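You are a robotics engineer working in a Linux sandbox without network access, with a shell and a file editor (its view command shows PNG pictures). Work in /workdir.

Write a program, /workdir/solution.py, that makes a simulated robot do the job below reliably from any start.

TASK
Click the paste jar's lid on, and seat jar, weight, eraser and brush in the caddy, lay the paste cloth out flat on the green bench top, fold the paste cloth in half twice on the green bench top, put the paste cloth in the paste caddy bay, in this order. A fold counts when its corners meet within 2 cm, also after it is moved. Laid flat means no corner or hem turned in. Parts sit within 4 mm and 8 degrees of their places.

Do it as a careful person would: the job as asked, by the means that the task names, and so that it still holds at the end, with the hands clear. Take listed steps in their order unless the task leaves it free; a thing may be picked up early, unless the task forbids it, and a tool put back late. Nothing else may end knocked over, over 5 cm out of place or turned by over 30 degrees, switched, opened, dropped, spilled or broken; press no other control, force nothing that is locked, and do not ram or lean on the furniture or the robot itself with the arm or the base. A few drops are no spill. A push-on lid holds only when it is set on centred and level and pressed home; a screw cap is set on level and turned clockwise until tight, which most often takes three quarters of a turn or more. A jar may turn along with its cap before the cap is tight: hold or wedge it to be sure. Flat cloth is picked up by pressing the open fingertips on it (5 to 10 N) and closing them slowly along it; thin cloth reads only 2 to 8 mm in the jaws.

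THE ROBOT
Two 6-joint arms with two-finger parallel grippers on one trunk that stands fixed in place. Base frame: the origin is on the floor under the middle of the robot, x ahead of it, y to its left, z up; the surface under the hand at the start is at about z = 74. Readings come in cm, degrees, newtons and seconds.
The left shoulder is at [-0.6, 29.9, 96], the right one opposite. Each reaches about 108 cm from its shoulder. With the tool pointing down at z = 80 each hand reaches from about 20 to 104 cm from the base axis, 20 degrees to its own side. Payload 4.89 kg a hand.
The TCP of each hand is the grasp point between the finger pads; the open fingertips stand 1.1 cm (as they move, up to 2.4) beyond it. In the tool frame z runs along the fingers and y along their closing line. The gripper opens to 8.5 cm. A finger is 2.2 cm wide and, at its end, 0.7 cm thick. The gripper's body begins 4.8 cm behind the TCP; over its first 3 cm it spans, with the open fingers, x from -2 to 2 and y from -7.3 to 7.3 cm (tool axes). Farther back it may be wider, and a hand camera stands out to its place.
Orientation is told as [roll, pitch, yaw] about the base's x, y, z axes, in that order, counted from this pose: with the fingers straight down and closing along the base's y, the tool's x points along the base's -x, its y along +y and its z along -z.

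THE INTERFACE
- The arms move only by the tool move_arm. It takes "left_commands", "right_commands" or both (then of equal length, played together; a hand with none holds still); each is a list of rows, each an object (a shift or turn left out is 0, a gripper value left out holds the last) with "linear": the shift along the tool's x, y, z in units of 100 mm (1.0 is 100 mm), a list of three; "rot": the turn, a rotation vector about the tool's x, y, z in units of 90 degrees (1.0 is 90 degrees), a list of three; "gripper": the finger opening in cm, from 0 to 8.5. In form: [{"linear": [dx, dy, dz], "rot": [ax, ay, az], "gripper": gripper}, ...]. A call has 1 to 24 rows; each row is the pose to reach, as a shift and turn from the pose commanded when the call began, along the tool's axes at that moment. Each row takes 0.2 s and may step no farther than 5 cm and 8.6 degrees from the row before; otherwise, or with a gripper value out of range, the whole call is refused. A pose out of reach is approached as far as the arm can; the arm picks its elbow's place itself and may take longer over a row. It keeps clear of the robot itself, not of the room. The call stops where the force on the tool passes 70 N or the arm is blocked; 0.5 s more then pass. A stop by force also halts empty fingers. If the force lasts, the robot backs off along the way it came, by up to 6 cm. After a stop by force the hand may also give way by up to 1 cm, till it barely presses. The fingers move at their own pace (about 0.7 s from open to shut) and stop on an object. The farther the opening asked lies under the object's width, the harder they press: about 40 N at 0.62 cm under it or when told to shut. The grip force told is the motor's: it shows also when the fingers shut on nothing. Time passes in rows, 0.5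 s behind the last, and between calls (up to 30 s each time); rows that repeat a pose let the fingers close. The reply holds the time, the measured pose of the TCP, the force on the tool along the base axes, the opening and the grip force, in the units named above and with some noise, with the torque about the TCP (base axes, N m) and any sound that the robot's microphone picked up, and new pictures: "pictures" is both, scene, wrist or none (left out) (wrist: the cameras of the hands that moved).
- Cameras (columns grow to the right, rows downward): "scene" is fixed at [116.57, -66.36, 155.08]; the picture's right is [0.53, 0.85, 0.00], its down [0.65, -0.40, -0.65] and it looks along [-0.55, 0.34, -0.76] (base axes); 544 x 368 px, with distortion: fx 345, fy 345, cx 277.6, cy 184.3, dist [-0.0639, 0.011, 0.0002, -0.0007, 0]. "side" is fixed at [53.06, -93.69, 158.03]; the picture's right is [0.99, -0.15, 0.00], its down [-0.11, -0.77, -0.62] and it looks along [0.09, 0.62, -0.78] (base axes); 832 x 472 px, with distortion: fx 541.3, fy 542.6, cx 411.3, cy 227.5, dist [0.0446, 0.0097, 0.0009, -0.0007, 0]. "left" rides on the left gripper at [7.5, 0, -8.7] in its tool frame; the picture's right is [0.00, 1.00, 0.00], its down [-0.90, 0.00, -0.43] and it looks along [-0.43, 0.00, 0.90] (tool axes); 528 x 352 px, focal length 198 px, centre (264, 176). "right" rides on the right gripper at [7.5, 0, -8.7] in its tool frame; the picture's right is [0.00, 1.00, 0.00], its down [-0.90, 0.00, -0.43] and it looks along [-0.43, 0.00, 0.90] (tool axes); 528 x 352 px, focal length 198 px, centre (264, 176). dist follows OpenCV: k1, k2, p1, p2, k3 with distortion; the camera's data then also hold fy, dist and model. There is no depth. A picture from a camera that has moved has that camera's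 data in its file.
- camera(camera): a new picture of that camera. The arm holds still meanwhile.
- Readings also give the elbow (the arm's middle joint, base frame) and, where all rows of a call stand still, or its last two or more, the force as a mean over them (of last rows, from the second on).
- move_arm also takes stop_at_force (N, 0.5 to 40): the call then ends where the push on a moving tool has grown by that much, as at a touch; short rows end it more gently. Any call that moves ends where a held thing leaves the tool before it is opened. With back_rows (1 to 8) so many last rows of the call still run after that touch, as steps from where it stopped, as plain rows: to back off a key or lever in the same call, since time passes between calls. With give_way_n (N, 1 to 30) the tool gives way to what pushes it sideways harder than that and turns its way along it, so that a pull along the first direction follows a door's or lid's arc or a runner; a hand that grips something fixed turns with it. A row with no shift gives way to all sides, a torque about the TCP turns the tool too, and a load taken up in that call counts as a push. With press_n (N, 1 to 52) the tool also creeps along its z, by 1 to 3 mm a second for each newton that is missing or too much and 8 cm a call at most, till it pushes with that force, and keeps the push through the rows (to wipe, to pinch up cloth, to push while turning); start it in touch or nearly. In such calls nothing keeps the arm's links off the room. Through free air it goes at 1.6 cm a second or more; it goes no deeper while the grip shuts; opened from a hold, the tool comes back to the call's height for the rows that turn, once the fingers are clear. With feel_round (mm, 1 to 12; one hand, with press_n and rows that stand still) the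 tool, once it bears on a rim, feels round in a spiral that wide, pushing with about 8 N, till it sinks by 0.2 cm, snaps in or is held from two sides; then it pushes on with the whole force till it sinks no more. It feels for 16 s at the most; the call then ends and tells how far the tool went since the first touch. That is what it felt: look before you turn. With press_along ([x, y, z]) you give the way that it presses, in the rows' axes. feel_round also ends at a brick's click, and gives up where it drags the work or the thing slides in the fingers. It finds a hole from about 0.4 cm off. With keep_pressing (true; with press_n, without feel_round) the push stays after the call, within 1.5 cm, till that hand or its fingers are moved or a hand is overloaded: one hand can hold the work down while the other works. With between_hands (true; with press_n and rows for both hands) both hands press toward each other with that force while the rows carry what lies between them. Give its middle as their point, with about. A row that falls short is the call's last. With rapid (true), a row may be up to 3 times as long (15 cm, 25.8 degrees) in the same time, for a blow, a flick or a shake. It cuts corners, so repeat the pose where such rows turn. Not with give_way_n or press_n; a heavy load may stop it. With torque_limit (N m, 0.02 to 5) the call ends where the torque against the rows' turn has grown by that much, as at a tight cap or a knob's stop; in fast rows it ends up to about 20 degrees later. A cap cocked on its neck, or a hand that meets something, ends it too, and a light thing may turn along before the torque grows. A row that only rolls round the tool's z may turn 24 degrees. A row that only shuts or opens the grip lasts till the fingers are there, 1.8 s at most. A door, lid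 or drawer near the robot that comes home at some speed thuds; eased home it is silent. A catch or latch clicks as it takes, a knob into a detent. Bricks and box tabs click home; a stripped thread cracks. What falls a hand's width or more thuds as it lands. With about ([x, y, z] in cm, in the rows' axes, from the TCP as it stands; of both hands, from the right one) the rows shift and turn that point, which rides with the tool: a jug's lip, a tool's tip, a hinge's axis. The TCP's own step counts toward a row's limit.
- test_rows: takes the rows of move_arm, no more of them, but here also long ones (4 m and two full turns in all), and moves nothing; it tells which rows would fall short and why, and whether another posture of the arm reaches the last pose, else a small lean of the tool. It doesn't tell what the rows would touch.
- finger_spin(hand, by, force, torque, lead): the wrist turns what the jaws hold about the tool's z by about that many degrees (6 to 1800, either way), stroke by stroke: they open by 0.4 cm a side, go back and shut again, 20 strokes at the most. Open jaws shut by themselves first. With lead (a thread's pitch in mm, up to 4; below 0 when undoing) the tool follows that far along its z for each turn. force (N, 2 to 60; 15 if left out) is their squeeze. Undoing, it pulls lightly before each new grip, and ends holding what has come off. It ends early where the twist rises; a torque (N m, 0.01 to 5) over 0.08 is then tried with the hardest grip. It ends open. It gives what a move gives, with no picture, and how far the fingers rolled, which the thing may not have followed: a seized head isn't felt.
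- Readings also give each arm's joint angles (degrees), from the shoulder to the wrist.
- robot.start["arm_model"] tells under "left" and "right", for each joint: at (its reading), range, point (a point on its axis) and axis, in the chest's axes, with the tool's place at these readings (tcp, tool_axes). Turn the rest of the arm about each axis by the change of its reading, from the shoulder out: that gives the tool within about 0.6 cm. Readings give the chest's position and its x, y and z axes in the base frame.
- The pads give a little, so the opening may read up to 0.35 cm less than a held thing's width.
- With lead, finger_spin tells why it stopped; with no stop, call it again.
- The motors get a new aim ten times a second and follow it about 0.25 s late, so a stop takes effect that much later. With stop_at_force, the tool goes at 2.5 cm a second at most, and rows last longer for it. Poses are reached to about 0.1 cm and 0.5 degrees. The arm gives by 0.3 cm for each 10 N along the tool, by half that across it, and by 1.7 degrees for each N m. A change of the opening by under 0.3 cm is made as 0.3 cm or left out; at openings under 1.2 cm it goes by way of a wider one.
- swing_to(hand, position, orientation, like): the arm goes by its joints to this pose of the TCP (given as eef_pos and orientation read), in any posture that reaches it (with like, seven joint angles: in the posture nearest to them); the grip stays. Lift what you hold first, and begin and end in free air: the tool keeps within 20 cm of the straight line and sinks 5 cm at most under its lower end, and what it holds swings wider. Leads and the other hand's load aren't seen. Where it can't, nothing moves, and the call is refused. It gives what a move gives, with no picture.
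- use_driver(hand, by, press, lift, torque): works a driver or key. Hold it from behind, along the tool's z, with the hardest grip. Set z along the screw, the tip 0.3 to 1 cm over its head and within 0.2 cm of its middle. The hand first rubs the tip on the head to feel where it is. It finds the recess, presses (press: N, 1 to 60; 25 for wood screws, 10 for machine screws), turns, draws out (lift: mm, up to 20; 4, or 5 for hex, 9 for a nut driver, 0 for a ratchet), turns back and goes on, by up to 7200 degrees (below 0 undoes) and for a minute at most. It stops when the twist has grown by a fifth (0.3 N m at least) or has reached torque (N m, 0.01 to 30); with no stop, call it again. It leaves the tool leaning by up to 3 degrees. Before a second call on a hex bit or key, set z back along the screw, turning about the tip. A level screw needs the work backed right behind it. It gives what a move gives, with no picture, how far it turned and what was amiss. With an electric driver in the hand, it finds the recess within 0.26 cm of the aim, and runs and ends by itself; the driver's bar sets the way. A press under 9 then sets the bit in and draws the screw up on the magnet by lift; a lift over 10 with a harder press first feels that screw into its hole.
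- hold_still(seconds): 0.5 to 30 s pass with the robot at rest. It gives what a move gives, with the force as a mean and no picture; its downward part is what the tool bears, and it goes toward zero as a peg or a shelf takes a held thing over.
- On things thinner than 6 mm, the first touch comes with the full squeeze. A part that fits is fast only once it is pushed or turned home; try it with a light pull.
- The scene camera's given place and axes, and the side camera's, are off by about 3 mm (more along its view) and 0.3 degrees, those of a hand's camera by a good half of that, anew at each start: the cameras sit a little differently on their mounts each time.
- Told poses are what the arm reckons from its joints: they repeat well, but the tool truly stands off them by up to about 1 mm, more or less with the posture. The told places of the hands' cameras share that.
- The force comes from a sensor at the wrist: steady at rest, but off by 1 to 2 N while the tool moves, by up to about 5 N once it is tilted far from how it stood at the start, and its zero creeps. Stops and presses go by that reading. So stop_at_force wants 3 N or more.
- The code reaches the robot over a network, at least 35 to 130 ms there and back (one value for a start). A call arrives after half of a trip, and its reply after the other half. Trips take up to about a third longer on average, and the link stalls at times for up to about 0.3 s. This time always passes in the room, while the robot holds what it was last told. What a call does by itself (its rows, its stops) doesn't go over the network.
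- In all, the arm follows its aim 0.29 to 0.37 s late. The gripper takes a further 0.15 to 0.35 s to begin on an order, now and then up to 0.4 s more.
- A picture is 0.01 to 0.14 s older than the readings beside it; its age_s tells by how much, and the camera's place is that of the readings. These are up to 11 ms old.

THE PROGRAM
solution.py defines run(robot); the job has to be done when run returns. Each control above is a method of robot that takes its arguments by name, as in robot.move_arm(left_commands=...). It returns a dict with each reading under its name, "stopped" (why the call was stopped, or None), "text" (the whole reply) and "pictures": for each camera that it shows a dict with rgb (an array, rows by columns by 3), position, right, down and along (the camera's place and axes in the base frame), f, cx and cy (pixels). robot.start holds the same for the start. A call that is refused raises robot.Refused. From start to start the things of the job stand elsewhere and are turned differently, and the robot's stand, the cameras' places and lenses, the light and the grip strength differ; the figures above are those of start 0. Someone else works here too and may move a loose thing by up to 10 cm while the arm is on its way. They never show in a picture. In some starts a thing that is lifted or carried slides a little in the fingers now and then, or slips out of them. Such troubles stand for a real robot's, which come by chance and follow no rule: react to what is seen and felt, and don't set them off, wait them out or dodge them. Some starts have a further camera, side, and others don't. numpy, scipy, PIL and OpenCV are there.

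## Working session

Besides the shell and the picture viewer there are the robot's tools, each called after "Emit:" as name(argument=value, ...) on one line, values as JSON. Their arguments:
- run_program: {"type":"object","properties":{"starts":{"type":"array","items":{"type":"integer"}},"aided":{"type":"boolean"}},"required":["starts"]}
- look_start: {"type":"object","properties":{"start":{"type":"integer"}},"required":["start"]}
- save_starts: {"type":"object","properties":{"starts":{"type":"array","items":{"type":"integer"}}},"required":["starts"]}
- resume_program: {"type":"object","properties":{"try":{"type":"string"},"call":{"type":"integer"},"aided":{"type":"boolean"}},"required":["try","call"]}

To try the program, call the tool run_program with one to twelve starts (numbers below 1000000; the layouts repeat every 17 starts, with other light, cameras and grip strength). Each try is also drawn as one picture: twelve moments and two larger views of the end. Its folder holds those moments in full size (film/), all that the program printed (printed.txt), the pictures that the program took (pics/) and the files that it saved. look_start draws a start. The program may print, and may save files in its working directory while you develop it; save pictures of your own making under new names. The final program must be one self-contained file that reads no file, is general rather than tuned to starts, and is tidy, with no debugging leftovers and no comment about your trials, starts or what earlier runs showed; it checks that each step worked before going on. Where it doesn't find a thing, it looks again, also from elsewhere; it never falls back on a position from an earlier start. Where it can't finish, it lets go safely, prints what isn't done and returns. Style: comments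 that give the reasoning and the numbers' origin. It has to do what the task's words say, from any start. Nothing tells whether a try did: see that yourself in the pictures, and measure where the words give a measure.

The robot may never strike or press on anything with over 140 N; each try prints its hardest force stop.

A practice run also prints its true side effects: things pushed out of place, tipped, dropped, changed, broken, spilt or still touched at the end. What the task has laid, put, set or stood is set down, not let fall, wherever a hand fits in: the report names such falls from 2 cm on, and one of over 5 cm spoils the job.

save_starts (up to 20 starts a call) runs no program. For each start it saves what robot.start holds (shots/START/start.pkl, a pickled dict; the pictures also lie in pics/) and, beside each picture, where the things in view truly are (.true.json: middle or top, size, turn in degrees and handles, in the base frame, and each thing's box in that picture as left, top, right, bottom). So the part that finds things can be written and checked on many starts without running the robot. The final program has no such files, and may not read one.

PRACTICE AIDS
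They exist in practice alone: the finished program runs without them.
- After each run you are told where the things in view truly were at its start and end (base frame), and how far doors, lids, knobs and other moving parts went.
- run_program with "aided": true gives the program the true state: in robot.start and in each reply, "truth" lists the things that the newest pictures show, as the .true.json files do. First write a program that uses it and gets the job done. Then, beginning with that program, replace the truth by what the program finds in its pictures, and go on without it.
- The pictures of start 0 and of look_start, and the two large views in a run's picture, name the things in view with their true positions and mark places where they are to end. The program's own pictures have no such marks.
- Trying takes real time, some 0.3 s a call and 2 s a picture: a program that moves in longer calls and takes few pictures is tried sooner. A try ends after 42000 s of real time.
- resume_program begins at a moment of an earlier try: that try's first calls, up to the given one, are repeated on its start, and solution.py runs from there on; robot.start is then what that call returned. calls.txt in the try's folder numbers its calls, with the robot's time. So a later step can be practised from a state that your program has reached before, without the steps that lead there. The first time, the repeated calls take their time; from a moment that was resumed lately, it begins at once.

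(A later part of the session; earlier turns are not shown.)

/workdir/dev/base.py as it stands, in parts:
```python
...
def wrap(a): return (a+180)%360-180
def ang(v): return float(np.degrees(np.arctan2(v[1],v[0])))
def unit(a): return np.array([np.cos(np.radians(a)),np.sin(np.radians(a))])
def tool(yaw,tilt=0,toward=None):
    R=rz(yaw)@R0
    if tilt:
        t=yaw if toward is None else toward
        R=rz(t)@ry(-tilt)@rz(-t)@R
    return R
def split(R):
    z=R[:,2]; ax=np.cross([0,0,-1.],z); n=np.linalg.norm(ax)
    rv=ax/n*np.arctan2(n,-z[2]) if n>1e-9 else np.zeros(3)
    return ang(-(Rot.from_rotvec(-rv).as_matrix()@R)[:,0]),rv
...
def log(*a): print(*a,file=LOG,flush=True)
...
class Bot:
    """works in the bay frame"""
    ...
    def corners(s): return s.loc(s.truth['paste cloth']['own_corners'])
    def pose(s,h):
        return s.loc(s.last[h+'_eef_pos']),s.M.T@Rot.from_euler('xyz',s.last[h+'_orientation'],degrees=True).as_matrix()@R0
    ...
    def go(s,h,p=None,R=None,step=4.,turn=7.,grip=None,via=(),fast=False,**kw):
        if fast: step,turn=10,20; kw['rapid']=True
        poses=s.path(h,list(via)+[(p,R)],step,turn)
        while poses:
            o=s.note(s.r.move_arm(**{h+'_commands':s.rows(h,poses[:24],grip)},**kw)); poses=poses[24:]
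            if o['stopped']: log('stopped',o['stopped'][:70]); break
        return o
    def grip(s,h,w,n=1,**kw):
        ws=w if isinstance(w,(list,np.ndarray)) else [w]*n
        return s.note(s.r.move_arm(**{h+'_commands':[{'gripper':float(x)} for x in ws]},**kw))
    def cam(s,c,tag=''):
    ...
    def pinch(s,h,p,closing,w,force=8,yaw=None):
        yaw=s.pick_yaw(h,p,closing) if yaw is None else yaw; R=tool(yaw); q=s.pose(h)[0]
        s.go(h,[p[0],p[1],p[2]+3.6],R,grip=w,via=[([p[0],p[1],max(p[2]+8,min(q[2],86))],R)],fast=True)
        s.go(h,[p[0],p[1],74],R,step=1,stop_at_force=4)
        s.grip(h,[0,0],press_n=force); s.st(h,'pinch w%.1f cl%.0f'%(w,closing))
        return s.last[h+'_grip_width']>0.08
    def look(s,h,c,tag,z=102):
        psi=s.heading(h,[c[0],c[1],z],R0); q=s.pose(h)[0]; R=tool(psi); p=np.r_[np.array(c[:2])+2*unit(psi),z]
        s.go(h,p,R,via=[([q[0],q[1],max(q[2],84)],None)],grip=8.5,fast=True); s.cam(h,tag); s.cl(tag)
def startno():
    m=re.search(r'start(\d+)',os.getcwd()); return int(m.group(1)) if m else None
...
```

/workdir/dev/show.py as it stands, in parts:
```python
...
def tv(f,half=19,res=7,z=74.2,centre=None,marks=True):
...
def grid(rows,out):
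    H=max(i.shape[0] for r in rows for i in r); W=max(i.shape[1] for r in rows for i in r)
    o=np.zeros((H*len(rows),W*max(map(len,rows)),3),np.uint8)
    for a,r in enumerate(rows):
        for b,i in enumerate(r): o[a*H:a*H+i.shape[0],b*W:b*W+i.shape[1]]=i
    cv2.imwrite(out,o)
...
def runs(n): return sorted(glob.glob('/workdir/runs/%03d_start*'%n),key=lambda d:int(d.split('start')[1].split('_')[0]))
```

Emit:
run_program(starts=[4,21,38,55,72,89,106,123,140,157,174,191], aided=true)

```text
start 4: the program ran to its end; ended at 112 s after 53 calls; force stops 0; side effects: paste cloth on the floor; picture: runs/006_start4/film.png
truly, at the start (base frame, cm): paste jar middle [83.3, -10.4, 76.4], turned -155.0 degrees; brass weight middle [56.5, -38.2, 76.1], turned 136.0 degrees; eraser middle [66.4, -36.8, 75.4], turned 37.0 degrees; paste brush middle [72.5, -20.8, 74.6], turned -45.0 degrees; jar lid middle [72.3, -29.7, 74.6], turned 164.0 degrees; paste cloth middle [73.1, -58.6, 75.9], its own corners [[73.3, -50.8, 74.5], [61.4, -59.7, 74.5], [67.0, -64.0, 76.9], [80.1, -61.7, 74.1]], 38% lying open; green bench top top [66.5, -72.1, 74.0], turned -135.0 degrees; paste caddy bay top [95.5, -31.7, 74.8], turned -135.0 degrees; letter m block middle [54.9, -71.9, 76.0], turned -135.0 degrees; letter k block middle [58.3, -68.5, 76.0], turned -135.0 degrees; type spacer middle [51.5, -75.3, 75.8], turned -135.0 degrees; letter r block middle [58.3, -75.3, 76.0], turned -135.0 degrees; letter o block middle [61.7, -71.9, 76.0], turned -135.0 degrees; letter e block middle [54.9, -78.7, 76.0], turned -135.0 degrees; type board middle [58.3, -75.3, 74.6], turned -135.0 degrees; drip tray middle [70.2, -55.1, 74.9], turned -131.0 degrees
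truly, at the end (base frame, cm): paste jar middle [83.3, -10.4, 76.4], turned -155.0 degrees; brass weight middle [56.5, -38.2, 76.1], turned 136.0 degrees; eraser middle [66.4, -36.8, 75.4], turned 37.0 degrees; paste brush middle [72.5, -20.8, 74.6], turned -45.0 degrees; jar lid middle [72.3, -29.7, 74.6], turned 164.0 degrees; paste cloth middle [12.0, -70.1, 1.2], its own corners [[9.9, -61.3, 1.4], [12.1, -68.5, 0.1], [25.2, -64.2, 0.1], [15.2, -76.6, 2.6]], 31% lying open; green bench top top [66.5, -72.1, 74.0], turned -135.0 degrees; paste caddy bay top [95.5, -31.7, 74.8], turned -135.0 degrees; letter e block middle [30.1, -96.8, 76.0], turned -135.0 degrees; letter c block middle [26.7, -100.2, 76.0], turned -135.0 degrees; type chase middle [41.8, -87.6, 75.5], turned -135.0 degrees; letter f block middle [23.3, -103.6, 76.0], turned -135.0 degrees; type spacer middle [33.4, -100.2, 75.8], turned -135.0 degrees; letter p block middle [30.1, -103.6, 76.0], turned -135.0 degrees; type board middle [30.1, -103.6, 74.6], turned -135.0 degrees; letter m block middle [26.7, -107.0, 76.0], turned -135.0 degrees
truly, parts that move: second right window handle turns from 0 (shut) to 90 (open) degrees: 0 at the start, 0 to 0 on the way, 0 at the end
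930.6885290145874

start 21: the program ran to its end; ended at 110 s after 55 calls; force stops 0; side effects: none; picture: runs/006_start21/film.png
truly, at the start (base frame, cm): paste jar middle [83.3, -10.4, 76.4], turned -155.0 degrees; brass weight middle [56.5, -38.2, 76.1], turned 136.0 degrees; eraser middle [66.4, -36.8, 75.4], turned 37.0 degrees; paste brush middle [72.5, -20.8, 74.6], turned -45.0 degrees; jar lid middle [72.3, -29.7, 74.6], turned 164.0 degrees; paste cloth middle [73.1, -58.6, 75.9], its own corners [[73.3, -50.8, 74.5], [61.4, -59.7, 74.5], [67.0, -64.0, 76.9], [80.1, -61.7, 74.1]], 38% lying open; green bench top top [66.5, -72.1, 74.0], turned -135.0 degrees; paste caddy bay top [95.5, -31.7, 74.8], turned -135.0 degrees; second right window handle middle [96.4, 6.6, 117.7], turned to 0.0 degrees (shut 0.0, open 90.0); letter m block middle [54.9, -71.9, 76.0], turned -135.0 degrees; letter k block middle [58.3, -68.5, 76.0], turned -135.0 degrees; type spacer middle [51.5, -75.3, 75.8], turned -135.0 degrees; letter r block middle [58.3, -75.3, 76.0], turned -135.0 degrees; letter o block middle [61.7, -71.9, 76.0], turned -135.0 degrees; letter e block middle [54.9, -78.7, 76.0], turned -135.0 degrees
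truly, at the end (base frame, cm): paste jar middle [83.3, -10.4, 76.4], turned -155.0 degrees; brass weight middle [56.5, -38.2, 76.1], turned 136.0 degrees; eraser middle [66.4, -36.8, 75.4], turned 37.0 degrees; paste brush middle [72.5, -20.8, 74.6], turned -45.0 degrees; jar lid middle [72.3, -29.7, 74.6], turned 164.0 degrees; paste cloth middle [16.7, -72.9, 75.3], its own corners [[22.6, -65.9, 74.1], [18.1, -72.6, 76.7], [10.6, -74.7, 74.1], [13.6, -74.6, 74.7]], 23% lying open; green bench top top [66.5, -72.1, 74.0], turned -135.0 degrees; paste caddy bay top [95.5, -31.7, 74.8], turned -135.0 degrees; letter e block middle [30.1, -96.8, 76.0], turned -135.0 degrees; letter c block middle [26.7, -100.2, 76.0], turned -135.0 degrees; type chase middle [41.8, -87.6, 75.5], turned -135.0 degrees; letter f block middle [23.3, -103.6, 76.0], turned -135.0 degrees; type spacer middle [33.4, -100.2, 75.8], turned -135.0 degrees; letter p block middle [30.1, -103.6, 76.0], turned -135.0 degrees; type board middle [30.1, -103.6, 74.6], turned -135.0 degrees; letter m block middle [26.7, -107.0, 76.0], turned -135.0 degrees
truly, parts that move: second right window handle turns from 0 (shut) to 90 (open) degrees: 0 at the start, 0 to 0 on the way, 0 at the end
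855.5630912780762

start 38: the program ran to its end; ended at 118 s after 64 calls; force stops 0; side effects: none; picture: runs/006_start38/film.png
truly, at the start (base frame, cm): paste jar middle [83.3, -10.4, 76.4], turned -155.0 degrees; brass weight middle [56.5, -38.2, 76.1], turned 136.0 degrees; eraser middle [66.4, -36.8, 75.4], turned 37.0 degrees; paste brush middle [72.5, -20.8, 74.6], turned -45.0 degrees; jar lid middle [72.3, -29.7, 74.6], turned 164.0 degrees; paste cloth middle [73.1, -58.6, 75.9], its own corners [[73.3, -50.8, 74.5], [61.4, -59.7, 74.5], [67.0, -64.0, 76.9], [80.1, -61.7, 74.1]], 38% lying open; green bench top top [66.5, -72.1, 74.0], turned -135.0 degrees; paste caddy bay top [95.5, -31.7, 74.8], turned -135.0 degrees; letter k block middle [58.3, -68.5, 76.0], turned -135.0 degrees; letter m block middle [54.9, -71.9, 76.0], turned -135.0 degrees; drip tray middle [70.2, -55.1, 74.9], turned -131.0 degrees; type spacer middle [51.5, -75.3, 75.8], turned -135.0 degrees; letter o block middle [61.7, -71.9, 76.0], turned -135.0 degrees; second right window handle middle [96.4, 6.6, 117.7], turned to 0.0 degrees (shut 0.0, open 90.0); letter r block middle [58.3, -75.3, 76.0], turned -135.0 degrees; type board middle [58.3, -75.3, 74.6], turned -135.0 degrees
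truly, at the end (base frame, cm): paste jar middle [83.3, -10.4, 76.4], turned -155.0 degrees; brass weight middle [56.5, -38.2, 76.1], turned 136.0 degrees; eraser middle [66.4, -36.8, 75.4], turned 37.0 degrees; paste brush middle [72.5, -20.8, 74.6], turned -45.0 degrees; jar lid middle [72.3, -29.7, 74.6], turned 164.0 degrees; paste cloth middle [20.5, -67.5, 75.4], its own corners [[26.6, -66.7, 74.1], [17.6, -60.5, 70.4], [23.8, -59.5, 74.2], [19.1, -70.2, 74.1]], 32% lying open; green bench top top [66.5, -72.1, 74.0], turned -135.0 degrees; paste caddy bay top [95.5, -31.7, 74.8], turned -135.0 degrees; letter e block middle [30.1, -96.8, 76.0], turned -135.0 degrees; type chase middle [41.8, -87.6, 75.5], turned -135.0 degrees; letter c block middle [26.7, -100.2, 76.0], turned -135.0 degrees; type spacer middle [33.4, -100.2, 75.8], turned -135.0 degrees; letter f block middle [23.3, -103.6, 76.0], turned -135.0 degrees; type spacer middle [51.5, -75.3, 75.8], turned -135.0 degrees; letter p block middle [30.1, -103.6, 76.0], turned -135.0 degrees; type board middle [30.1, -103.6, 74.6], turned -135.0 degrees
truly, parts that move: second right window handle turns from 0 (shut) to 90 (open) degrees: 0 at the start, 0 to 0 on the way, 0 at the end
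885.6905148029327

start 55: the program ran to its end; ended at 102 s after 50 calls; force stops 0; side effects: none; picture: runs/006_start55/film.png
truly, at the start (base frame, cm): paste jar middle [83.3, -10.4, 76.4], turned -155.0 degrees; brass weight middle [56.5, -38.2, 76.1], turned 136.0 degrees; eraser middle [66.4, -36.8, 75.4], turned 37.0 degrees; paste brush middle [72.5, -20.8, 74.6], turned -45.0 degrees; jar lid middle [72.3, -29.7, 74.6], turned 164.0 degrees; paste cloth middle [73.1, -58.6, 75.9], its own corners [[73.3, -50.8, 74.5], [61.4, -59.7, 74.5], [67.0, -64.0, 76.9], [80.1, -61.7, 74.1]], 38% lying open; green bench top top [66.5, -72.1, 74.0], turned -135.0 degrees; paste caddy bay top [95.5, -31.7, 74.8], turned -135.0 degrees; letter k block middle [58.3, -68.5, 76.0], turned -135.0 degrees; letter m block middle [54.9, -71.9, 76.0], turned -135.0 degrees; type spacer middle [51.5, -75.3, 75.8], turned -135.0 degrees; letter o block middle [61.7, -71.9, 76.0], turned -135.0 degrees; drip tray middle [70.2, -55.1, 74.9], turned -131.0 degrees; letter r block middle [58.3, -75.3, 76.0], turned -135.0 degrees; type board middle [58.3, -75.3, 74.6], turned -135.0 degrees; letter e block middle [54.9, -78.7, 76.0], turned -135.0 degrees
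truly, at the end (base frame, cm): paste jar middle [83.3, -10.4, 76.4], turned -155.0 degrees; brass weight middle [56.5, -38.2, 76.1], turned 136.0 degrees; eraser middle [66.4, -36.8, 75.4], turned 37.0 degrees; paste brush middle [72.5, -20.8, 74.6], turned -45.0 degrees; jar lid middle [72.3, -29.7, 74.6], turned 164.0 degrees; paste cloth middle [23.4, -77.5, 75.0], its own corners [[23.8, -65.2, 74.1], [32.8, -78.6, 74.1], [16.8, -79.6, 75.7], [20.8, -82.3, 74.5]], 35% lying open; green bench top top [66.5, -72.1, 74.0], turned -135.0 degrees; paste caddy bay top [95.5, -31.7, 74.8], turned -135.0 degrees; letter e block middle [30.1, -96.8, 76.0], turned -135.0 degrees; letter c block middle [26.7, -100.2, 76.0], turned -135.0 degrees; type chase middle [41.8, -87.6, 75.5], turned -135.0 degrees; letter f block middle [23.3, -103.6, 76.0], turned -135.0 degrees; type spacer middle [33.4, -100.2, 75.8], turned -135.0 degrees; letter p block middle [30.1, -103.6, 76.0], turned -135.0 degrees; type board middle [30.1, -103.6, 74.6], turned -135.0 degrees; letter m block middle [26.7, -107.0, 76.0], turned -135.0 degrees
truly, parts that move: second right window handle turns from 0 (shut) to 90 (open) degrees: 0 at the start, 0 to 0 on the way, 0 at the end
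799.9473004341125

start 72: the program ran to its end; ended at 124 s after 58 calls; force stops 0; side effects: none; picture: runs/006_start72/film.png
truly, at the start (base frame, cm): paste jar middle [83.3, -10.4, 76.4], turned -155.0 degrees; brass weight middle [56.5, -38.2, 76.1], turned 136.0 degrees; eraser middle [66.4, -36.8, 75.4], turned 37.0 degrees; paste brush middle [72.5, -20.8, 74.6], turned -45.0 degrees; jar lid middle [72.3, -29.7, 74.6], turned 164.0 degrees; paste cloth middle [73.1, -58.6, 75.9], its own corners [[73.3, -50.8, 74.5], [61.4, -59.7, 74.5], [67.0, -64.0, 76.9], [80.1, -61.7, 74.1]], 38% lying open; green bench top top [66.5, -72.1, 74.0], turned -135.0 degrees; paste caddy bay top [95.5, -31.7, 74.8], turned -135.0 degrees; letter m block middle [54.9, -71.9, 76.0], turned -135.0 degrees; letter k block middle [58.3, -68.5, 76.0], turned -135.0 degrees; type spacer middle [51.5, -75.3, 75.8], turned -135.0 degrees; letter r block middle [58.3, -75.3, 76.0], turned -135.0 degrees; letter o block middle [61.7, -71.9, 76.0], turned -135.0 degrees; letter e block middle [54.9, -78.7, 76.0], turned -135.0 degrees; type board middle [58.3, -75.3, 74.6], turned -135.0 degrees; drip tray middle [70.2, -55.1, 74.9], turned -131.0 degrees
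truly, at the end (base frame, cm): paste jar middle [83.3, -10.4, 76.4], turned -155.0 degrees; brass weight middle [56.5, -38.2, 76.1], turned 136.0 degrees; eraser middle [66.4, -36.8, 75.4], turned 37.0 degrees; paste brush middle [72.5, -20.8, 74.6], turned -45.0 degrees; jar lid middle [72.3, -29.7, 74.6], turned 164.0 degrees; paste cloth middle [21.2, -79.2, 75.1], its own corners [[16.0, -80.9, 77.2], [15.5, -83.7, 75.0], [15.3, -67.2, 74.6], [34.2, -82.2, 74.7]], 39% lying open; green bench top top [66.5, -72.1, 74.0], turned -135.0 degrees; paste caddy bay top [95.5, -31.7, 74.8], turned -135.0 degrees; letter e block middle [30.1, -96.8, 76.0], turned -135.0 degrees; letter c block middle [26.7, -100.2, 76.0], turned -135.0 degrees; type chase middle [41.8, -87.6, 75.5], turned -135.0 degrees; letter f block middle [23.3, -103.6, 76.0], turned -135.0 degrees; type spacer middle [33.4, -100.2, 75.8], turned -135.0 degrees; letter p block middle [30.1, -103.6, 76.0], turned -135.0 degrees; type board middle [30.1, -103.6, 74.6], turned -135.0 degrees; letter m block middle [26.7, -107.0, 76.0], turned -135.0 degrees
truly, parts that move: second right window handle turns from 0 (shut) to 90 (open) degrees: 0 at the start, 0 to 0 on the way, 0 at the end
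942.5815286636353

start 89: the program ran to its end; ended at 116 s after 60 calls; force stops 0; side effects: none; picture: runs/006_start89/film.png
truly, at the start (base frame, cm): paste jar middle [83.3, -10.4, 76.4], turned -155.0 degrees; brass weight middle [56.5, -38.2, 76.1], turned 136.0 degrees; eraser middle [66.4, -36.8, 75.4], turned 37.0 degrees; paste brush middle [72.5, -20.8, 74.6], turned -45.0 degrees; jar lid middle [72.3, -29.7, 74.6], turned 164.0 degrees; paste cloth middle [73.1, -58.6, 75.9], its own corners [[73.3, -50.8, 74.5], [61.4, -59.7, 74.5], [67.0, -64.0, 76.9], [80.1, -61.7, 74.1]], 38% lying open; green bench top top [66.5, -72.1, 74.0], turned -135.0 degrees; paste caddy bay top [95.5, -31.7, 74.8], turned -135.0 degrees; letter k block middle [58.3, -68.5, 76.0], turned -135.0 degrees; letter m block middle [54.9, -71.9, 76.0], turned -135.0 degrees; type spacer middle [51.5, -75.3, 75.8], turned -135.0 degrees; drip tray middle [70.2, -55.1, 74.9], turned -131.0 degrees; letter o block middle [61.7, -71.9, 76.0], turned -135.0 degrees; letter r block middle [58.3, -75.3, 76.0], turned -135.0 degrees; type board middle [58.3, -75.3, 74.6], turned -135.0 degrees; letter e block middle [54.9, -78.7, 76.0], turned -135.0 degrees
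truly, at the end (base frame, cm): paste jar middle [83.3, -10.4, 76.4], turned -155.0 degrees; brass weight middle [56.5, -38.2, 76.1], turned 136.0 degrees; eraser middle [66.4, -36.8, 75.4], turned 37.0 degrees; paste brush middle [72.5, -20.8, 74.6], turned -45.0 degrees; jar lid middle [72.3, -29.7, 74.6], turned 164.0 degrees; paste cloth middle [20.0, -76.1, 75.9], its own corners [[18.7, -68.3, 74.1], [23.6, -76.5, 79.3], [12.5, -77.2, 74.3], [17.7, -78.9, 75.7]], 18% lying open; green bench top top [66.5, -72.1, 74.0], turned -135.0 degrees; paste caddy bay top [95.5, -31.7, 74.8], turned -135.0 degrees; letter e block middle [30.1, -96.8, 76.0], turned -135.0 degrees; letter c block middle [26.7, -100.2, 76.0], turned -135.0 degrees; type chase middle [41.8, -87.6, 75.5], turned -135.0 degrees; letter f block middle [23.3, -103.6, 76.0], turned -135.0 degrees; letter p block middle [30.1, -103.6, 76.0], turned -135.0 degrees; type board middle [30.1, -103.6, 74.6], turned -135.0 degrees; letter m block middle [26.7, -107.0, 76.0], turned -135.0 degrees; clamp nut middle [33.4, -107.0, 75.4], turned 135.0 degrees
truly, parts that move: second right window handle turns from 0 (shut) to 90 (open) degrees: 0 at the start, 0 to 0 on the way, 0 at the end
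869.690749168396

start 106: the program ran to its end; ended at 113 s after 56 calls; force stops 0; side effects: none; picture: runs/006_start106/film.png
truly, at the start (base frame, cm): paste jar middle [83.3, -10.4, 76.4], turned -155.0 degrees; brass weight middle [56.5, -38.2, 76.1], turned 136.0 degrees; eraser middle [66.4, -36.8, 75.4], turned 37.0 degrees; paste brush middle [72.5, -20.8, 74.6], turned -45.0 degrees; jar lid middle [72.3, -29.7, 74.6], turned 164.0 degrees; paste cloth middle [73.1, -58.6, 75.9], its own corners [[73.3, -50.8, 74.5], [61.4, -59.7, 74.5], [67.0, -64.0, 76.9], [80.1, -61.7, 74.1]], 38% lying open; green bench top top [66.5, -72.1, 74.0], turned -135.0 degrees; paste caddy bay top [95.5, -31.7, 74.8], turned -135.0 degrees; letter k block middle [58.3, -68.5, 76.0], turned -135.0 degrees; letter m block middle [54.9, -71.9, 76.0], turned -135.0 degrees; drip tray middle [70.2, -55.1, 74.9], turned -131.0 degrees; type spacer middle [51.5, -75.3, 75.8], turned -135.0 degrees; letter o block middle [61.7, -71.9, 76.0], turned -135.0 degrees; letter r block middle [58.3, -75.3, 76.0], turned -135.0 degrees; type board middle [58.3, -75.3, 74.6], turned -135.0 degrees; letter e block middle [54.9, -78.7, 76.0], turned -135.0 degrees
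truly, at the end (base frame, cm): paste jar middle [83.3, -10.4, 76.4], turned -155.0 degrees; brass weight middle [56.5, -38.2, 76.1], turned 136.0 degrees; eraser middle [66.4, -36.8, 75.4], turned 37.0 degrees; paste brush middle [72.5, -20.8, 74.6], turned -45.0 degrees; jar lid middle [72.3, -29.7, 74.6], turned 164.0 degrees; paste cloth middle [17.4, -75.5, 75.3], its own corners [[4.6, -82.1, 74.1], [24.7, -73.1, 75.0], [20.7, -65.9, 74.1], [19.5, -75.0, 76.4]], 35% lying open; green bench top top [66.5, -72.1, 74.0], turned -135.0 degrees; paste caddy bay top [95.5, -31.7, 74.8], turned -135.0 degrees; letter e block middle [30.1, -96.8, 76.0], turned -135.0 degrees; letter c block middle [26.7, -100.2, 76.0], turned -135.0 degrees; type chase middle [41.8, -87.6, 75.5], turned -135.0 degrees; letter f block middle [23.3, -103.6, 76.0], turned -135.0 degrees; letter p block middle [30.1, -103.6, 76.0], turned -135.0 degrees; type board middle [30.1, -103.6, 74.6], turned -135.0 degrees; letter m block middle [26.7, -107.0, 76.0], turned -135.0 degrees; clamp nut middle [33.4, -107.0, 75.4], turned 135.0 degrees
truly, parts that move: second right window handle turns from 0 (shut) to 90 (open) degrees: 0 at the start, 0 to 0 on the way, 0 at the end
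866.5026466846466

start 123: the program ran to its end; ended at 108 s after 59 calls; force stops 0; side effects: none; picture: runs/006_start123/film.png
truly, at the start (base frame, cm): paste jar middle [83.3, -10.4, 76.4], turned -155.0 degrees; brass weight middle [56.5, -38.2, 76.1], turned 136.0 degrees; eraser middle [66.4, -36.8, 75.4], turned 37.0 degrees; paste brush middle [72.5, -20.8, 74.6], turned -45.0 degrees; jar lid middle [72.3, -29.7, 74.6], turned 164.0 degrees; paste cloth middle [73.1, -58.6, 75.9], its own corners [[73.3, -50.8, 74.5], [61.4, -59.7, 74.5], [67.0, -64.0, 76.9], [80.1, -61.7, 74.1]], 38% lying open; green bench top top [66.5, -72.1, 74.0], turned -135.0 degrees; paste caddy bay top [95.5, -31.7, 74.8], turned -135.0 degrees; letter m block middle [54.9, -71.9, 76.0], turned -135.0 degrees; letter k block middle [58.3, -68.5, 76.0], turned -135.0 degrees; type spacer middle [51.5, -75.3, 75.8], turned -135.0 degrees; letter r block middle [58.3, -75.3, 76.0], turned -135.0 degrees; letter o block middle [61.7, -71.9, 76.0], turned -135.0 degrees; letter e block middle [54.9, -78.7, 76.0], turned -135.0 degrees; type board middle [58.3, -75.3, 74.6], turned -135.0 degrees; letter t block middle [58.3, -82.1, 76.0], turned -135.0 degrees
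truly, at the end (base frame, cm): paste jar middle [83.3, -10.4, 76.4], turned -155.0 degrees; brass weight middle [56.5, -38.2, 76.1], turned 136.0 degrees; eraser middle [66.4, -36.8, 75.4], turned 37.0 degrees; paste brush middle [72.5, -20.8, 74.6], turned -45.0 degrees; jar lid middle [72.3, -29.7, 74.6], turned 164.0 degrees; paste cloth middle [14.6, -79.6, 74.6], its own corners [[19.5, -86.6, 74.1], [1.7, -84.7, 76.5], [18.9, -66.9, 74.4], [19.8, -72.3, 76.1]], 48% lying open; green bench top top [66.5, -72.1, 74.0], turned -135.0 degrees; paste caddy bay top [95.5, -31.7, 74.8], turned -135.0 degrees; letter e block middle [30.1, -96.8, 76.0], turned -135.0 degrees; letter c block middle [26.7, -100.2, 76.0], turned -135.0 degrees; type chase middle [41.8, -87.6, 75.5], turned -135.0 degrees; letter f block middle [23.3, -103.6, 76.0], turned -135.0 degrees; type spacer middle [33.4, -100.2, 75.8], turned -135.0 degrees; letter p block middle [30.1, -103.6, 76.0], turned -135.0 degrees; type board middle [30.1, -103.6, 74.6], turned -135.0 degrees; letter m block middle [26.7, -107.0, 76.0], turned -135.0 degrees
truly, parts that move: second right window handle turns from 0 (shut) to 90 (open) degrees: 0 at the start, 0 to 0 on the way, 0 at the end
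752.6483347415924

start 140: the program ran to its end; ended at 125 s after 56 calls; force stops 0; side effects: none; picture: runs/006_start140/film.png
truly, at the start (base frame, cm): paste jar middle [83.3, -10.4, 76.4], turned -155.0 degrees; brass weight middle [56.5, -38.2, 76.1], turned 136.0 degrees; eraser middle [66.4, -36.8, 75.4], turned 37.0 degrees; paste brush middle [72.5, -20.8, 74.6], turned -45.0 degrees; jar lid middle [72.3, -29.7, 74.6], turned 164.0 degrees; paste cloth middle [73.1, -58.6, 75.9], its own corners [[73.3, -50.8, 74.5], [61.4, -59.7, 74.5], [67.0, -64.0, 76.9], [80.1, -61.7, 74.1]], 38% lying open; green bench top top [66.5, -72.1, 74.0], turned -135.0 degrees; paste caddy bay top [95.5, -31.7, 74.8], turned -135.0 degrees; letter k block middle [58.3, -68.5, 76.0], turned -135.0 degrees; letter m block middle [54.9, -71.9, 76.0], turned -135.0 degrees; drip tray middle [70.2, -55.1, 74.9], turned -131.0 degrees; type spacer middle [51.5, -75.3, 75.8], turned -135.0 degrees; letter o block middle [61.7, -71.9, 76.0], turned -135.0 degrees; letter r block middle [58.3, -75.3, 76.0], turned -135.0 degrees; second right window handle middle [96.4, 6.6, 117.7], turned to 0.0 degrees (shut 0.0, open 90.0); type board middle [58.3, -75.3, 74.6], turned -135.0 degrees
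truly, at the end (base frame, cm): paste jar middle [83.3, -10.4, 76.4], turned -155.0 degrees; brass weight middle [56.5, -38.2, 76.1], turned 136.0 degrees; eraser middle [66.4, -36.8, 75.4], turned 37.0 degrees; paste brush middle [72.5, -20.8, 74.6], turned -45.0 degrees; jar lid middle [72.3, -29.7, 74.6], turned 164.0 degrees; paste cloth middle [16.5, -76.7, 75.2], its own corners [[12.3, -71.9, 75.1], [16.1, -78.1, 75.2], [16.4, -69.3, 74.2], [15.8, -83.4, 76.1]], 21% lying open; green bench top top [66.5, -72.1, 74.0], turned -135.0 degrees; paste caddy bay top [95.5, -31.7, 74.8], turned -135.0 degrees; letter c block middle [26.7, -100.2, 76.0], turned -135.0 degrees; letter f block middle [23.3, -103.6, 76.0], turned -135.0 degrees; type chase middle [41.8, -87.6, 75.5], turned -135.0 degrees; letter p block middle [30.1, -103.6, 76.0], turned -135.0 degrees; type board middle [30.1, -103.6, 74.6], turned -135.0 degrees; letter m block middle [26.7, -107.0, 76.0], turned -135.0 degrees; clamp nut middle [33.4, -107.0, 75.4], turned 135.0 degrees; type spacer middle [51.5, -75.3, 75.8], turned -135.0 degrees
truly, parts that move: second right window handle turns from 0 (shut) to 90 (open) degrees: 0 at the start, 0 to 0 on the way, 0 at the end
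1003.491037607193

start 157: the program ran to its end; ended at 122 s after 68 calls; force stops 0; side effects: none; picture: runs/006_start157/film.png
truly, at the start (base frame, cm): paste jar middle [83.3, -10.4, 76.4], turned -155.0 degrees; brass weight middle [56.5, -38.2, 76.1], turned 136.0 degrees; eraser middle [66.4, -36.8, 75.4], turned 37.0 degrees; paste brush middle [72.5, -20.8, 74.6], turned -45.0 degrees; jar lid middle [72.3, -29.7, 74.6], turned 164.0 degrees; paste cloth middle [73.1, -58.6, 75.9], its own corners [[73.3, -50.8, 74.5], [61.4, -59.7, 74.5], [67.0, -64.0, 76.9], [80.1, -61.7, 74.1]], 38% lying open; green bench top top [66.5, -72.1, 74.0], turned -135.0 degrees; paste caddy bay top [95.5, -31.7, 74.8], turned -135.0 degrees; letter m block middle [54.9, -71.9, 76.0], turned -135.0 degrees; letter k block middle [58.3, -68.5, 76.0], turned -135.0 degrees; type spacer middle [51.5, -75.3, 75.8], turned -135.0 degrees; letter r block middle [58.3, -75.3, 76.0], turned -135.0 degrees; letter o block middle [61.7, -71.9, 76.0], turned -135.0 degrees; letter e block middle [54.9, -78.7, 76.0], turned -135.0 degrees; type board middle [58.3, -75.3, 74.6], turned -135.0 degrees; letter t block middle [58.3, -82.1, 76.0], turned -135.0 degrees
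truly, at the end (base frame, cm): paste jar middle [83.3, -10.4, 76.4], turned -155.0 degrees; brass weight middle [56.5, -38.2, 76.1], turned 136.0 degrees; eraser middle [66.4, -36.8, 75.4], turned 37.0 degrees; paste brush middle [72.5, -20.8, 74.6], turned -45.0 degrees; jar lid middle [72.3, -29.7, 74.6], turned 164.0 degrees; paste cloth middle [20.2, -82.4, 74.7], its own corners [[23.6, -70.8, 74.9], [26.0, -92.0, 76.8], [10.7, -81.1, 76.0], [18.5, -69.3, 74.1]], 47% lying open; green bench top top [66.5, -72.1, 74.0], turned -135.0 degrees; paste caddy bay top [95.5, -31.7, 74.8], turned -135.0 degrees; letter e block middle [30.1, -96.8, 76.0], turned -135.0 degrees; letter c block middle [26.7, -100.2, 76.0], turned -135.0 degrees; type chase middle [41.8, -87.6, 75.5], turned -135.0 degrees; letter f block middle [23.3, -103.6, 76.0], turned -135.0 degrees; type spacer middle [33.4, -100.2, 75.8], turned -135.0 degrees; letter p block middle [30.1, -103.6, 76.0], turned -135.0 degrees; type board middle [30.1, -103.6, 74.6], turned -135.0 degrees; letter m block middle [26.7, -107.0, 76.0], turned -135.0 degrees
truly, parts that move: second right window handle turns from 0 (shut) to 90 (open) degrees: 0 at the start, 0 to 0 on the way, 0 at the end
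863.5772960186005

start 174: the program ran to its end; ended at 126 s after 65 calls; force stops 0; side effects: none; picture: runs/006_start174/film.png
truly, at the start (base frame, cm): paste jar middle [83.3, -10.4, 76.4], turned -155.0 degrees; brass weight middle [56.5, -38.2, 76.1], turned 136.0 degrees; eraser middle [66.4, -36.8, 75.4], turned 37.0 degrees; paste brush middle [72.5, -20.8, 74.6], turned -45.0 degrees; jar lid middle [72.3, -29.7, 74.6], turned 164.0 degrees; paste cloth middle [73.1, -58.6, 75.9], its own corners [[73.3, -50.8, 74.5], [61.4, -59.7, 74.5], [67.0, -64.0, 76.9], [80.1, -61.7, 74.1]], 38% lying open; green bench top top [66.5, -72.1, 74.0], turned -135.0 degrees; paste caddy bay top [95.5, -31.7, 74.8], turned -135.0 degrees; letter k block middle [58.3, -68.5, 76.0], turned -135.0 degrees; letter m block middle [54.9, -71.9, 76.0], turned -135.0 degrees; type spacer middle [51.5, -75.3, 75.8], turned -135.0 degrees; letter o block middle [61.7, -71.9, 76.0], turned -135.0 degrees; letter r block middle [58.3, -75.3, 76.0], turned -135.0 degrees; drip tray middle [70.2, -55.1, 74.9], turned -131.0 degrees; type board middle [58.3, -75.3, 74.6], turned -135.0 degrees; letter e block middle [54.9, -78.7, 76.0], turned -135.0 degrees
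truly, at the end (base frame, cm): paste jar middle [83.3, -10.4, 76.4], turned -155.0 degrees; brass weight middle [56.5, -38.2, 76.1], turned 136.0 degrees; eraser middle [66.4, -36.8, 75.4], turned 37.0 degrees; paste brush middle [72.5, -20.8, 74.6], turned -45.0 degrees; jar lid middle [72.3, -29.7, 74.6], turned 164.0 degrees; paste cloth middle [20.4, -79.1, 75.4], its own corners [[18.2, -68.5, 74.1], [22.7, -87.5, 75.2], [18.4, -77.3, 75.5], [20.9, -82.8, 74.5]], 29% lying open; green bench top top [66.5, -72.1, 74.0], turned -135.0 degrees; paste caddy bay top [95.5, -31.7, 74.8], turned -135.0 degrees; letter e block middle [30.1, -96.8, 76.0], turned -135.0 degrees; letter c block middle [26.7, -100.2, 76.0], turned -135.0 degrees; letter f block middle [23.3, -103.6, 76.0], turned -135.0 degrees; type chase middle [41.8, -87.6, 75.5], turned -135.0 degrees; letter p block middle [30.1, -103.6, 76.0], turned -135.0 degrees; type board middle [30.1, -103.6, 74.6], turned -135.0 degrees; letter m block middle [26.7, -107.0, 76.0], turned -135.0 degrees; clamp nut middle [33.4, -107.0, 75.4], turned 135.0 degrees
916.906836271286

start 191: the program ran to its end; ended at 116 s after 59 calls; force stops 0; side effects: none; picture: runs/006_start191/film.png
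truly, at the start (base frame, cm): paste jar middle [83.3, -10.4, 76.4], turned -155.0 degrees; brass weight middle [56.5, -38.2, 76.1], turned 136.0 degrees; eraser middle [66.4, -36.8, 75.4], turned 37.0 degrees; paste brush middle [72.5, -20.8, 74.6], turned -45.0 degrees; jar lid middle [72.3, -29.7, 74.6], turned 164.0 degrees; paste cloth middle [73.1, -58.6, 75.9], its own corners [[73.3, -50.8, 74.5], [61.4, -59.7, 74.5], [67.0, -64.0, 76.9], [80.1, -61.7, 74.1]], 38% lying open; green bench top top [66.5, -72.1, 74.0], turned -135.0 degrees; paste caddy bay top [95.5, -31.7, 74.8], turned -135.0 degrees; letter m block middle [54.9, -71.9, 76.0], turned -135.0 degrees; letter k block middle [58.3, -68.5, 76.0], turned -135.0 degrees; type spacer middle [51.5, -75.3, 75.8], turned -135.0 degrees; letter r block middle [58.3, -75.3, 76.0], turned -135.0 degrees; letter o block middle [61.7, -71.9, 76.0], turned -135.0 degrees; letter e block middle [54.9, -78.7, 76.0], turned -135.0 degrees; type board middle [58.3, -75.3, 74.6], turned -135.0 degrees; letter t block middle [58.3, -82.1, 76.0], turned -135.0 degrees
truly, at the end (base frame, cm): paste jar middle [83.3, -10.4, 76.4], turned -155.0 degrees; brass weight middle [56.5, -38.2, 76.1], turned 136.0 degrees; eraser middle [66.4, -36.8, 75.4], turned 37.0 degrees; paste brush middle [72.5, -20.8, 74.6], turned -45.0 degrees; jar lid middle [72.3, -29.7, 74.6], turned 164.0 degrees; paste cloth middle [18.7, -77.1, 75.0], its own corners [[19.9, -68.5, 74.1], [14.8, -85.0, 76.5], [20.0, -70.3, 74.3], [17.3, -81.0, 74.3]], 27% lying open; green bench top top [66.5, -72.1, 74.0], turned -135.0 degrees; paste caddy bay top [95.5, -31.7, 74.8], turned -135.0 degrees; letter e block middle [30.1, -96.8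, 76.0], turned -135.0 degrees; letter c block middle [26.7, -100.2, 76.0], turned -135.0 degrees; letter f block middle [23.3, -103.6, 76.0], turned -135.0 degrees; type chase middle [41.8, -87.6, 75.5], turned -135.0 degrees; letter p block middle [30.1, -103.6, 76.0], turned -135.0 degrees; type board middle [30.1, -103.6, 74.6], turned -135.0 degrees; letter m block middle [26.7, -107.0, 76.0], turned -135.0 degrees; clamp nut middle [33.4, -107.0, 75.4], turned 135.0 degrees
truly, parts that move: second right window handle turns from 0 (shut) to 90 (open) degrees: 0 at the start, 0 to 0 on the way, 0 at the end
857.9063293933868
```

```bash
cd /workdir; cd dev; python3 -c "
from show import *
grid([[tv(f,res=4.4,half=18) for f in sorted(glob.glob(d+'/p*.pkl')) if 'held' not in f] for d in runs(6)],'m1.png')"
```

```text
(no output)
```

View /workdir/dev/m1.png

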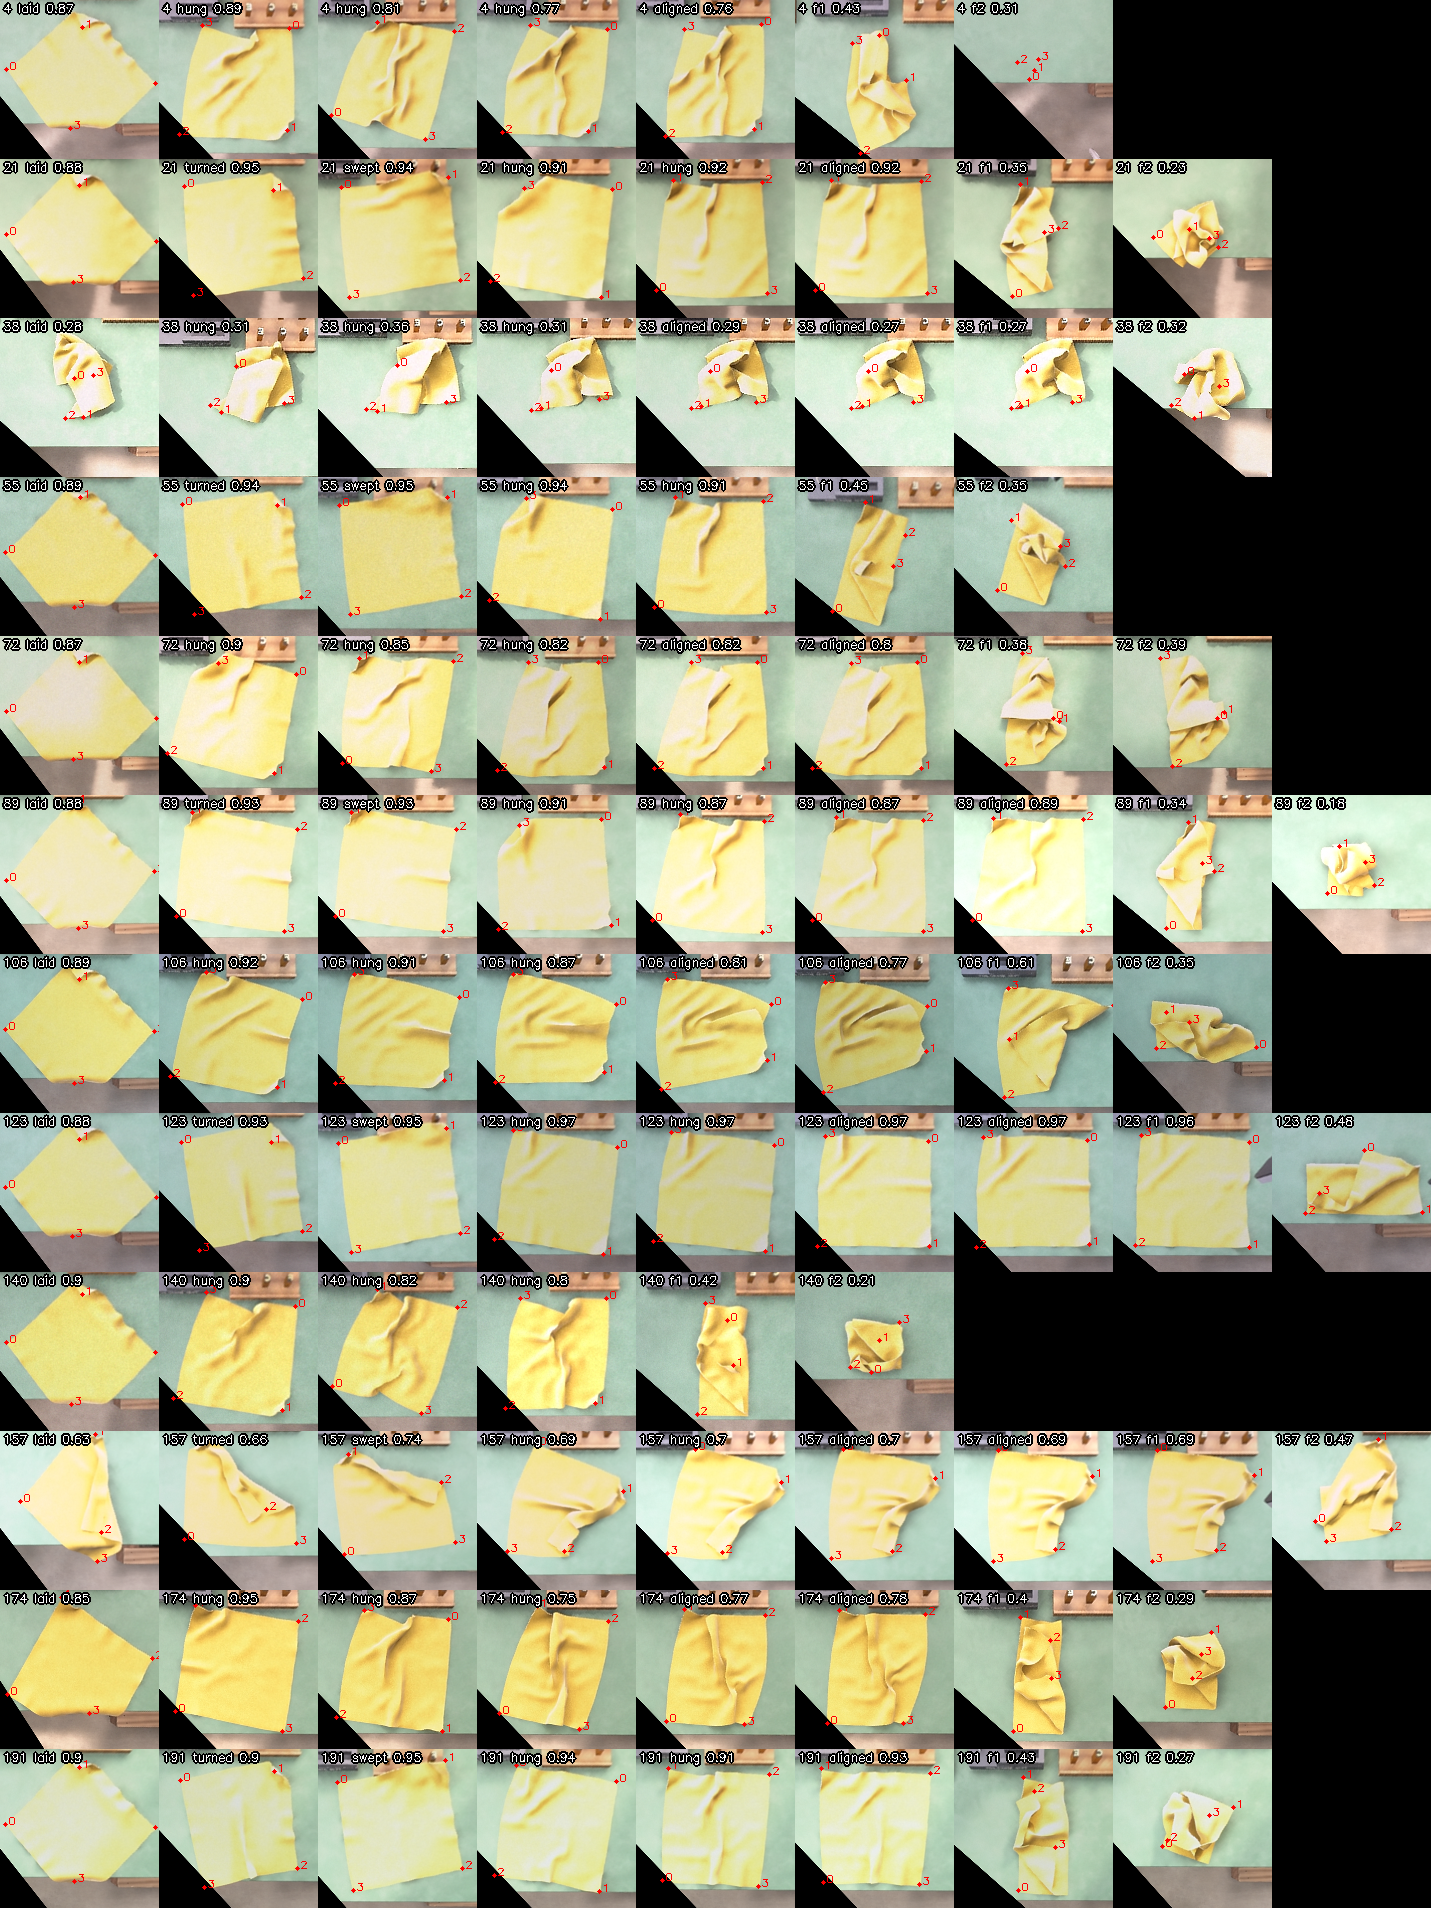

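```bash
cd /workdir
cat > dev/e1.py <<'E'
VAR=[('D',1.0,0,2),('D',1.6,0,2),('D',2.2,0,2),('D',1.0,0,3),('D',1.6,0,3),('D',2.3,0,3),
     ('E',1.0,.6,2),('E',1.6,.6,2),('E',2.1,.6,3),('E',1.0,1.2,2),('E',1.6,1.2,2),('E',2.1,1.2,3),
     ('X',1.2,0,2),('X',2.0,0,2),('X',2.0,0,3),('E',1.2,1.2,3),('D',0.5,0,3),('E',.5,1.0,3)]
def spot(b,i,v):
    c=b.corners(); a=ang(c[3]-c[i]); bb=ang(c[1]-c[i]); dg=ang(c[2-i]-c[i]); sg=np.sign(wrap(a-dg)); a=dg+sg*45; bb=dg-sg*45
    if v[0]=='E': return c[i][:2]+v[1]*unit(a)+v[2]*unit(bb),a,bb
    return c[i][:2]+v[1]*unit(dg),dg+(90 if v[0]=='X' else 0),bb
def rel(b,h,i):
    p,R=b.pose(h); return ((b.corners()[i]-p)@R-[0,0,2.4]).round(1)
def run(robot):
    b=Bot(robot); t0=time.time(); h='right'; k=[4,21,55,72,89,106,123,140,174,191,208,225].index(startno())
    c=b.corners(); p=c[1]+[2.0,2.6,0]
    for w in(2.5,3.5,4.5):
        if b.pinch(h,p,52,w,yaw=-38): break
        b.go(h,p+[0,0,7],grip=w)
    R=tool(-125)
    b.go(h,[-39,-100,112],R,via=[([p[0],p[1],112],None),([-17,-95,112],R)],step=4.8)
    b.go(h,[-7,-93,77.5],via=[([-39,-100,79],None),([-30,-98,78],None)],step=3)
    b.grip(h,3,2); b.look(h,b.corners().mean(0),'laid')
    for n,i in enumerate((0,2)):
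      for j in range(3):
        v=VAR[(k*6+n*3+j+(k//3)*1)%18]
        g,cl,fd=spot(b,i,v); ok=b.pinch(h,np.r_[g,74.2],cl,v[3],force=7); p,R=b.pose(h)
        b.go(h,p+[*(unit(fd)*.5),3],step=1.5); b.cam(h,'%s_%.1f_%.1f_%d'%v)
        log('TRIAL',v,ok,b.last[h+'_grip_width'],rel(b,h,i),round(b.corners()[i][2]-74,1))
        if j<2 or not ok:
            b.go(h,p,step=1.5); b.grip(h,v[3]+1,2,press_n=3); b.go(h,p+[0,0,3])
        else:
            yaw=split(R)[0]; pts=[]; tilt=[30,55][k%2]
            for t in np.linspace(0,1,8)[2:]:
                s=(1-np.cos(np.pi*t))/2; R=tool(yaw,tilt*s,fd+180); pts.append((np.r_[g+unit(fd)*13*s,74.3+5.5*np.sin(np.pi*t)+s*1.3]-2.4*R[:,2],R))
            b.go(h,*pts[-1],via=pts[:-1],step=3); b.grip(h,2.5,2); p,R=b.pose(h); b.go(h,p-4*R[:,2]+[0,0,1],R)
            b.look(h,g+unit(fd)*8,'flap%d_%s_%.1f_%.1f_%d'%(tilt,*v),z=88)
    print(time.time()-t0)
E
cat dev/base.py dev/e1.py > solution.py
```

```text
(no output)
```

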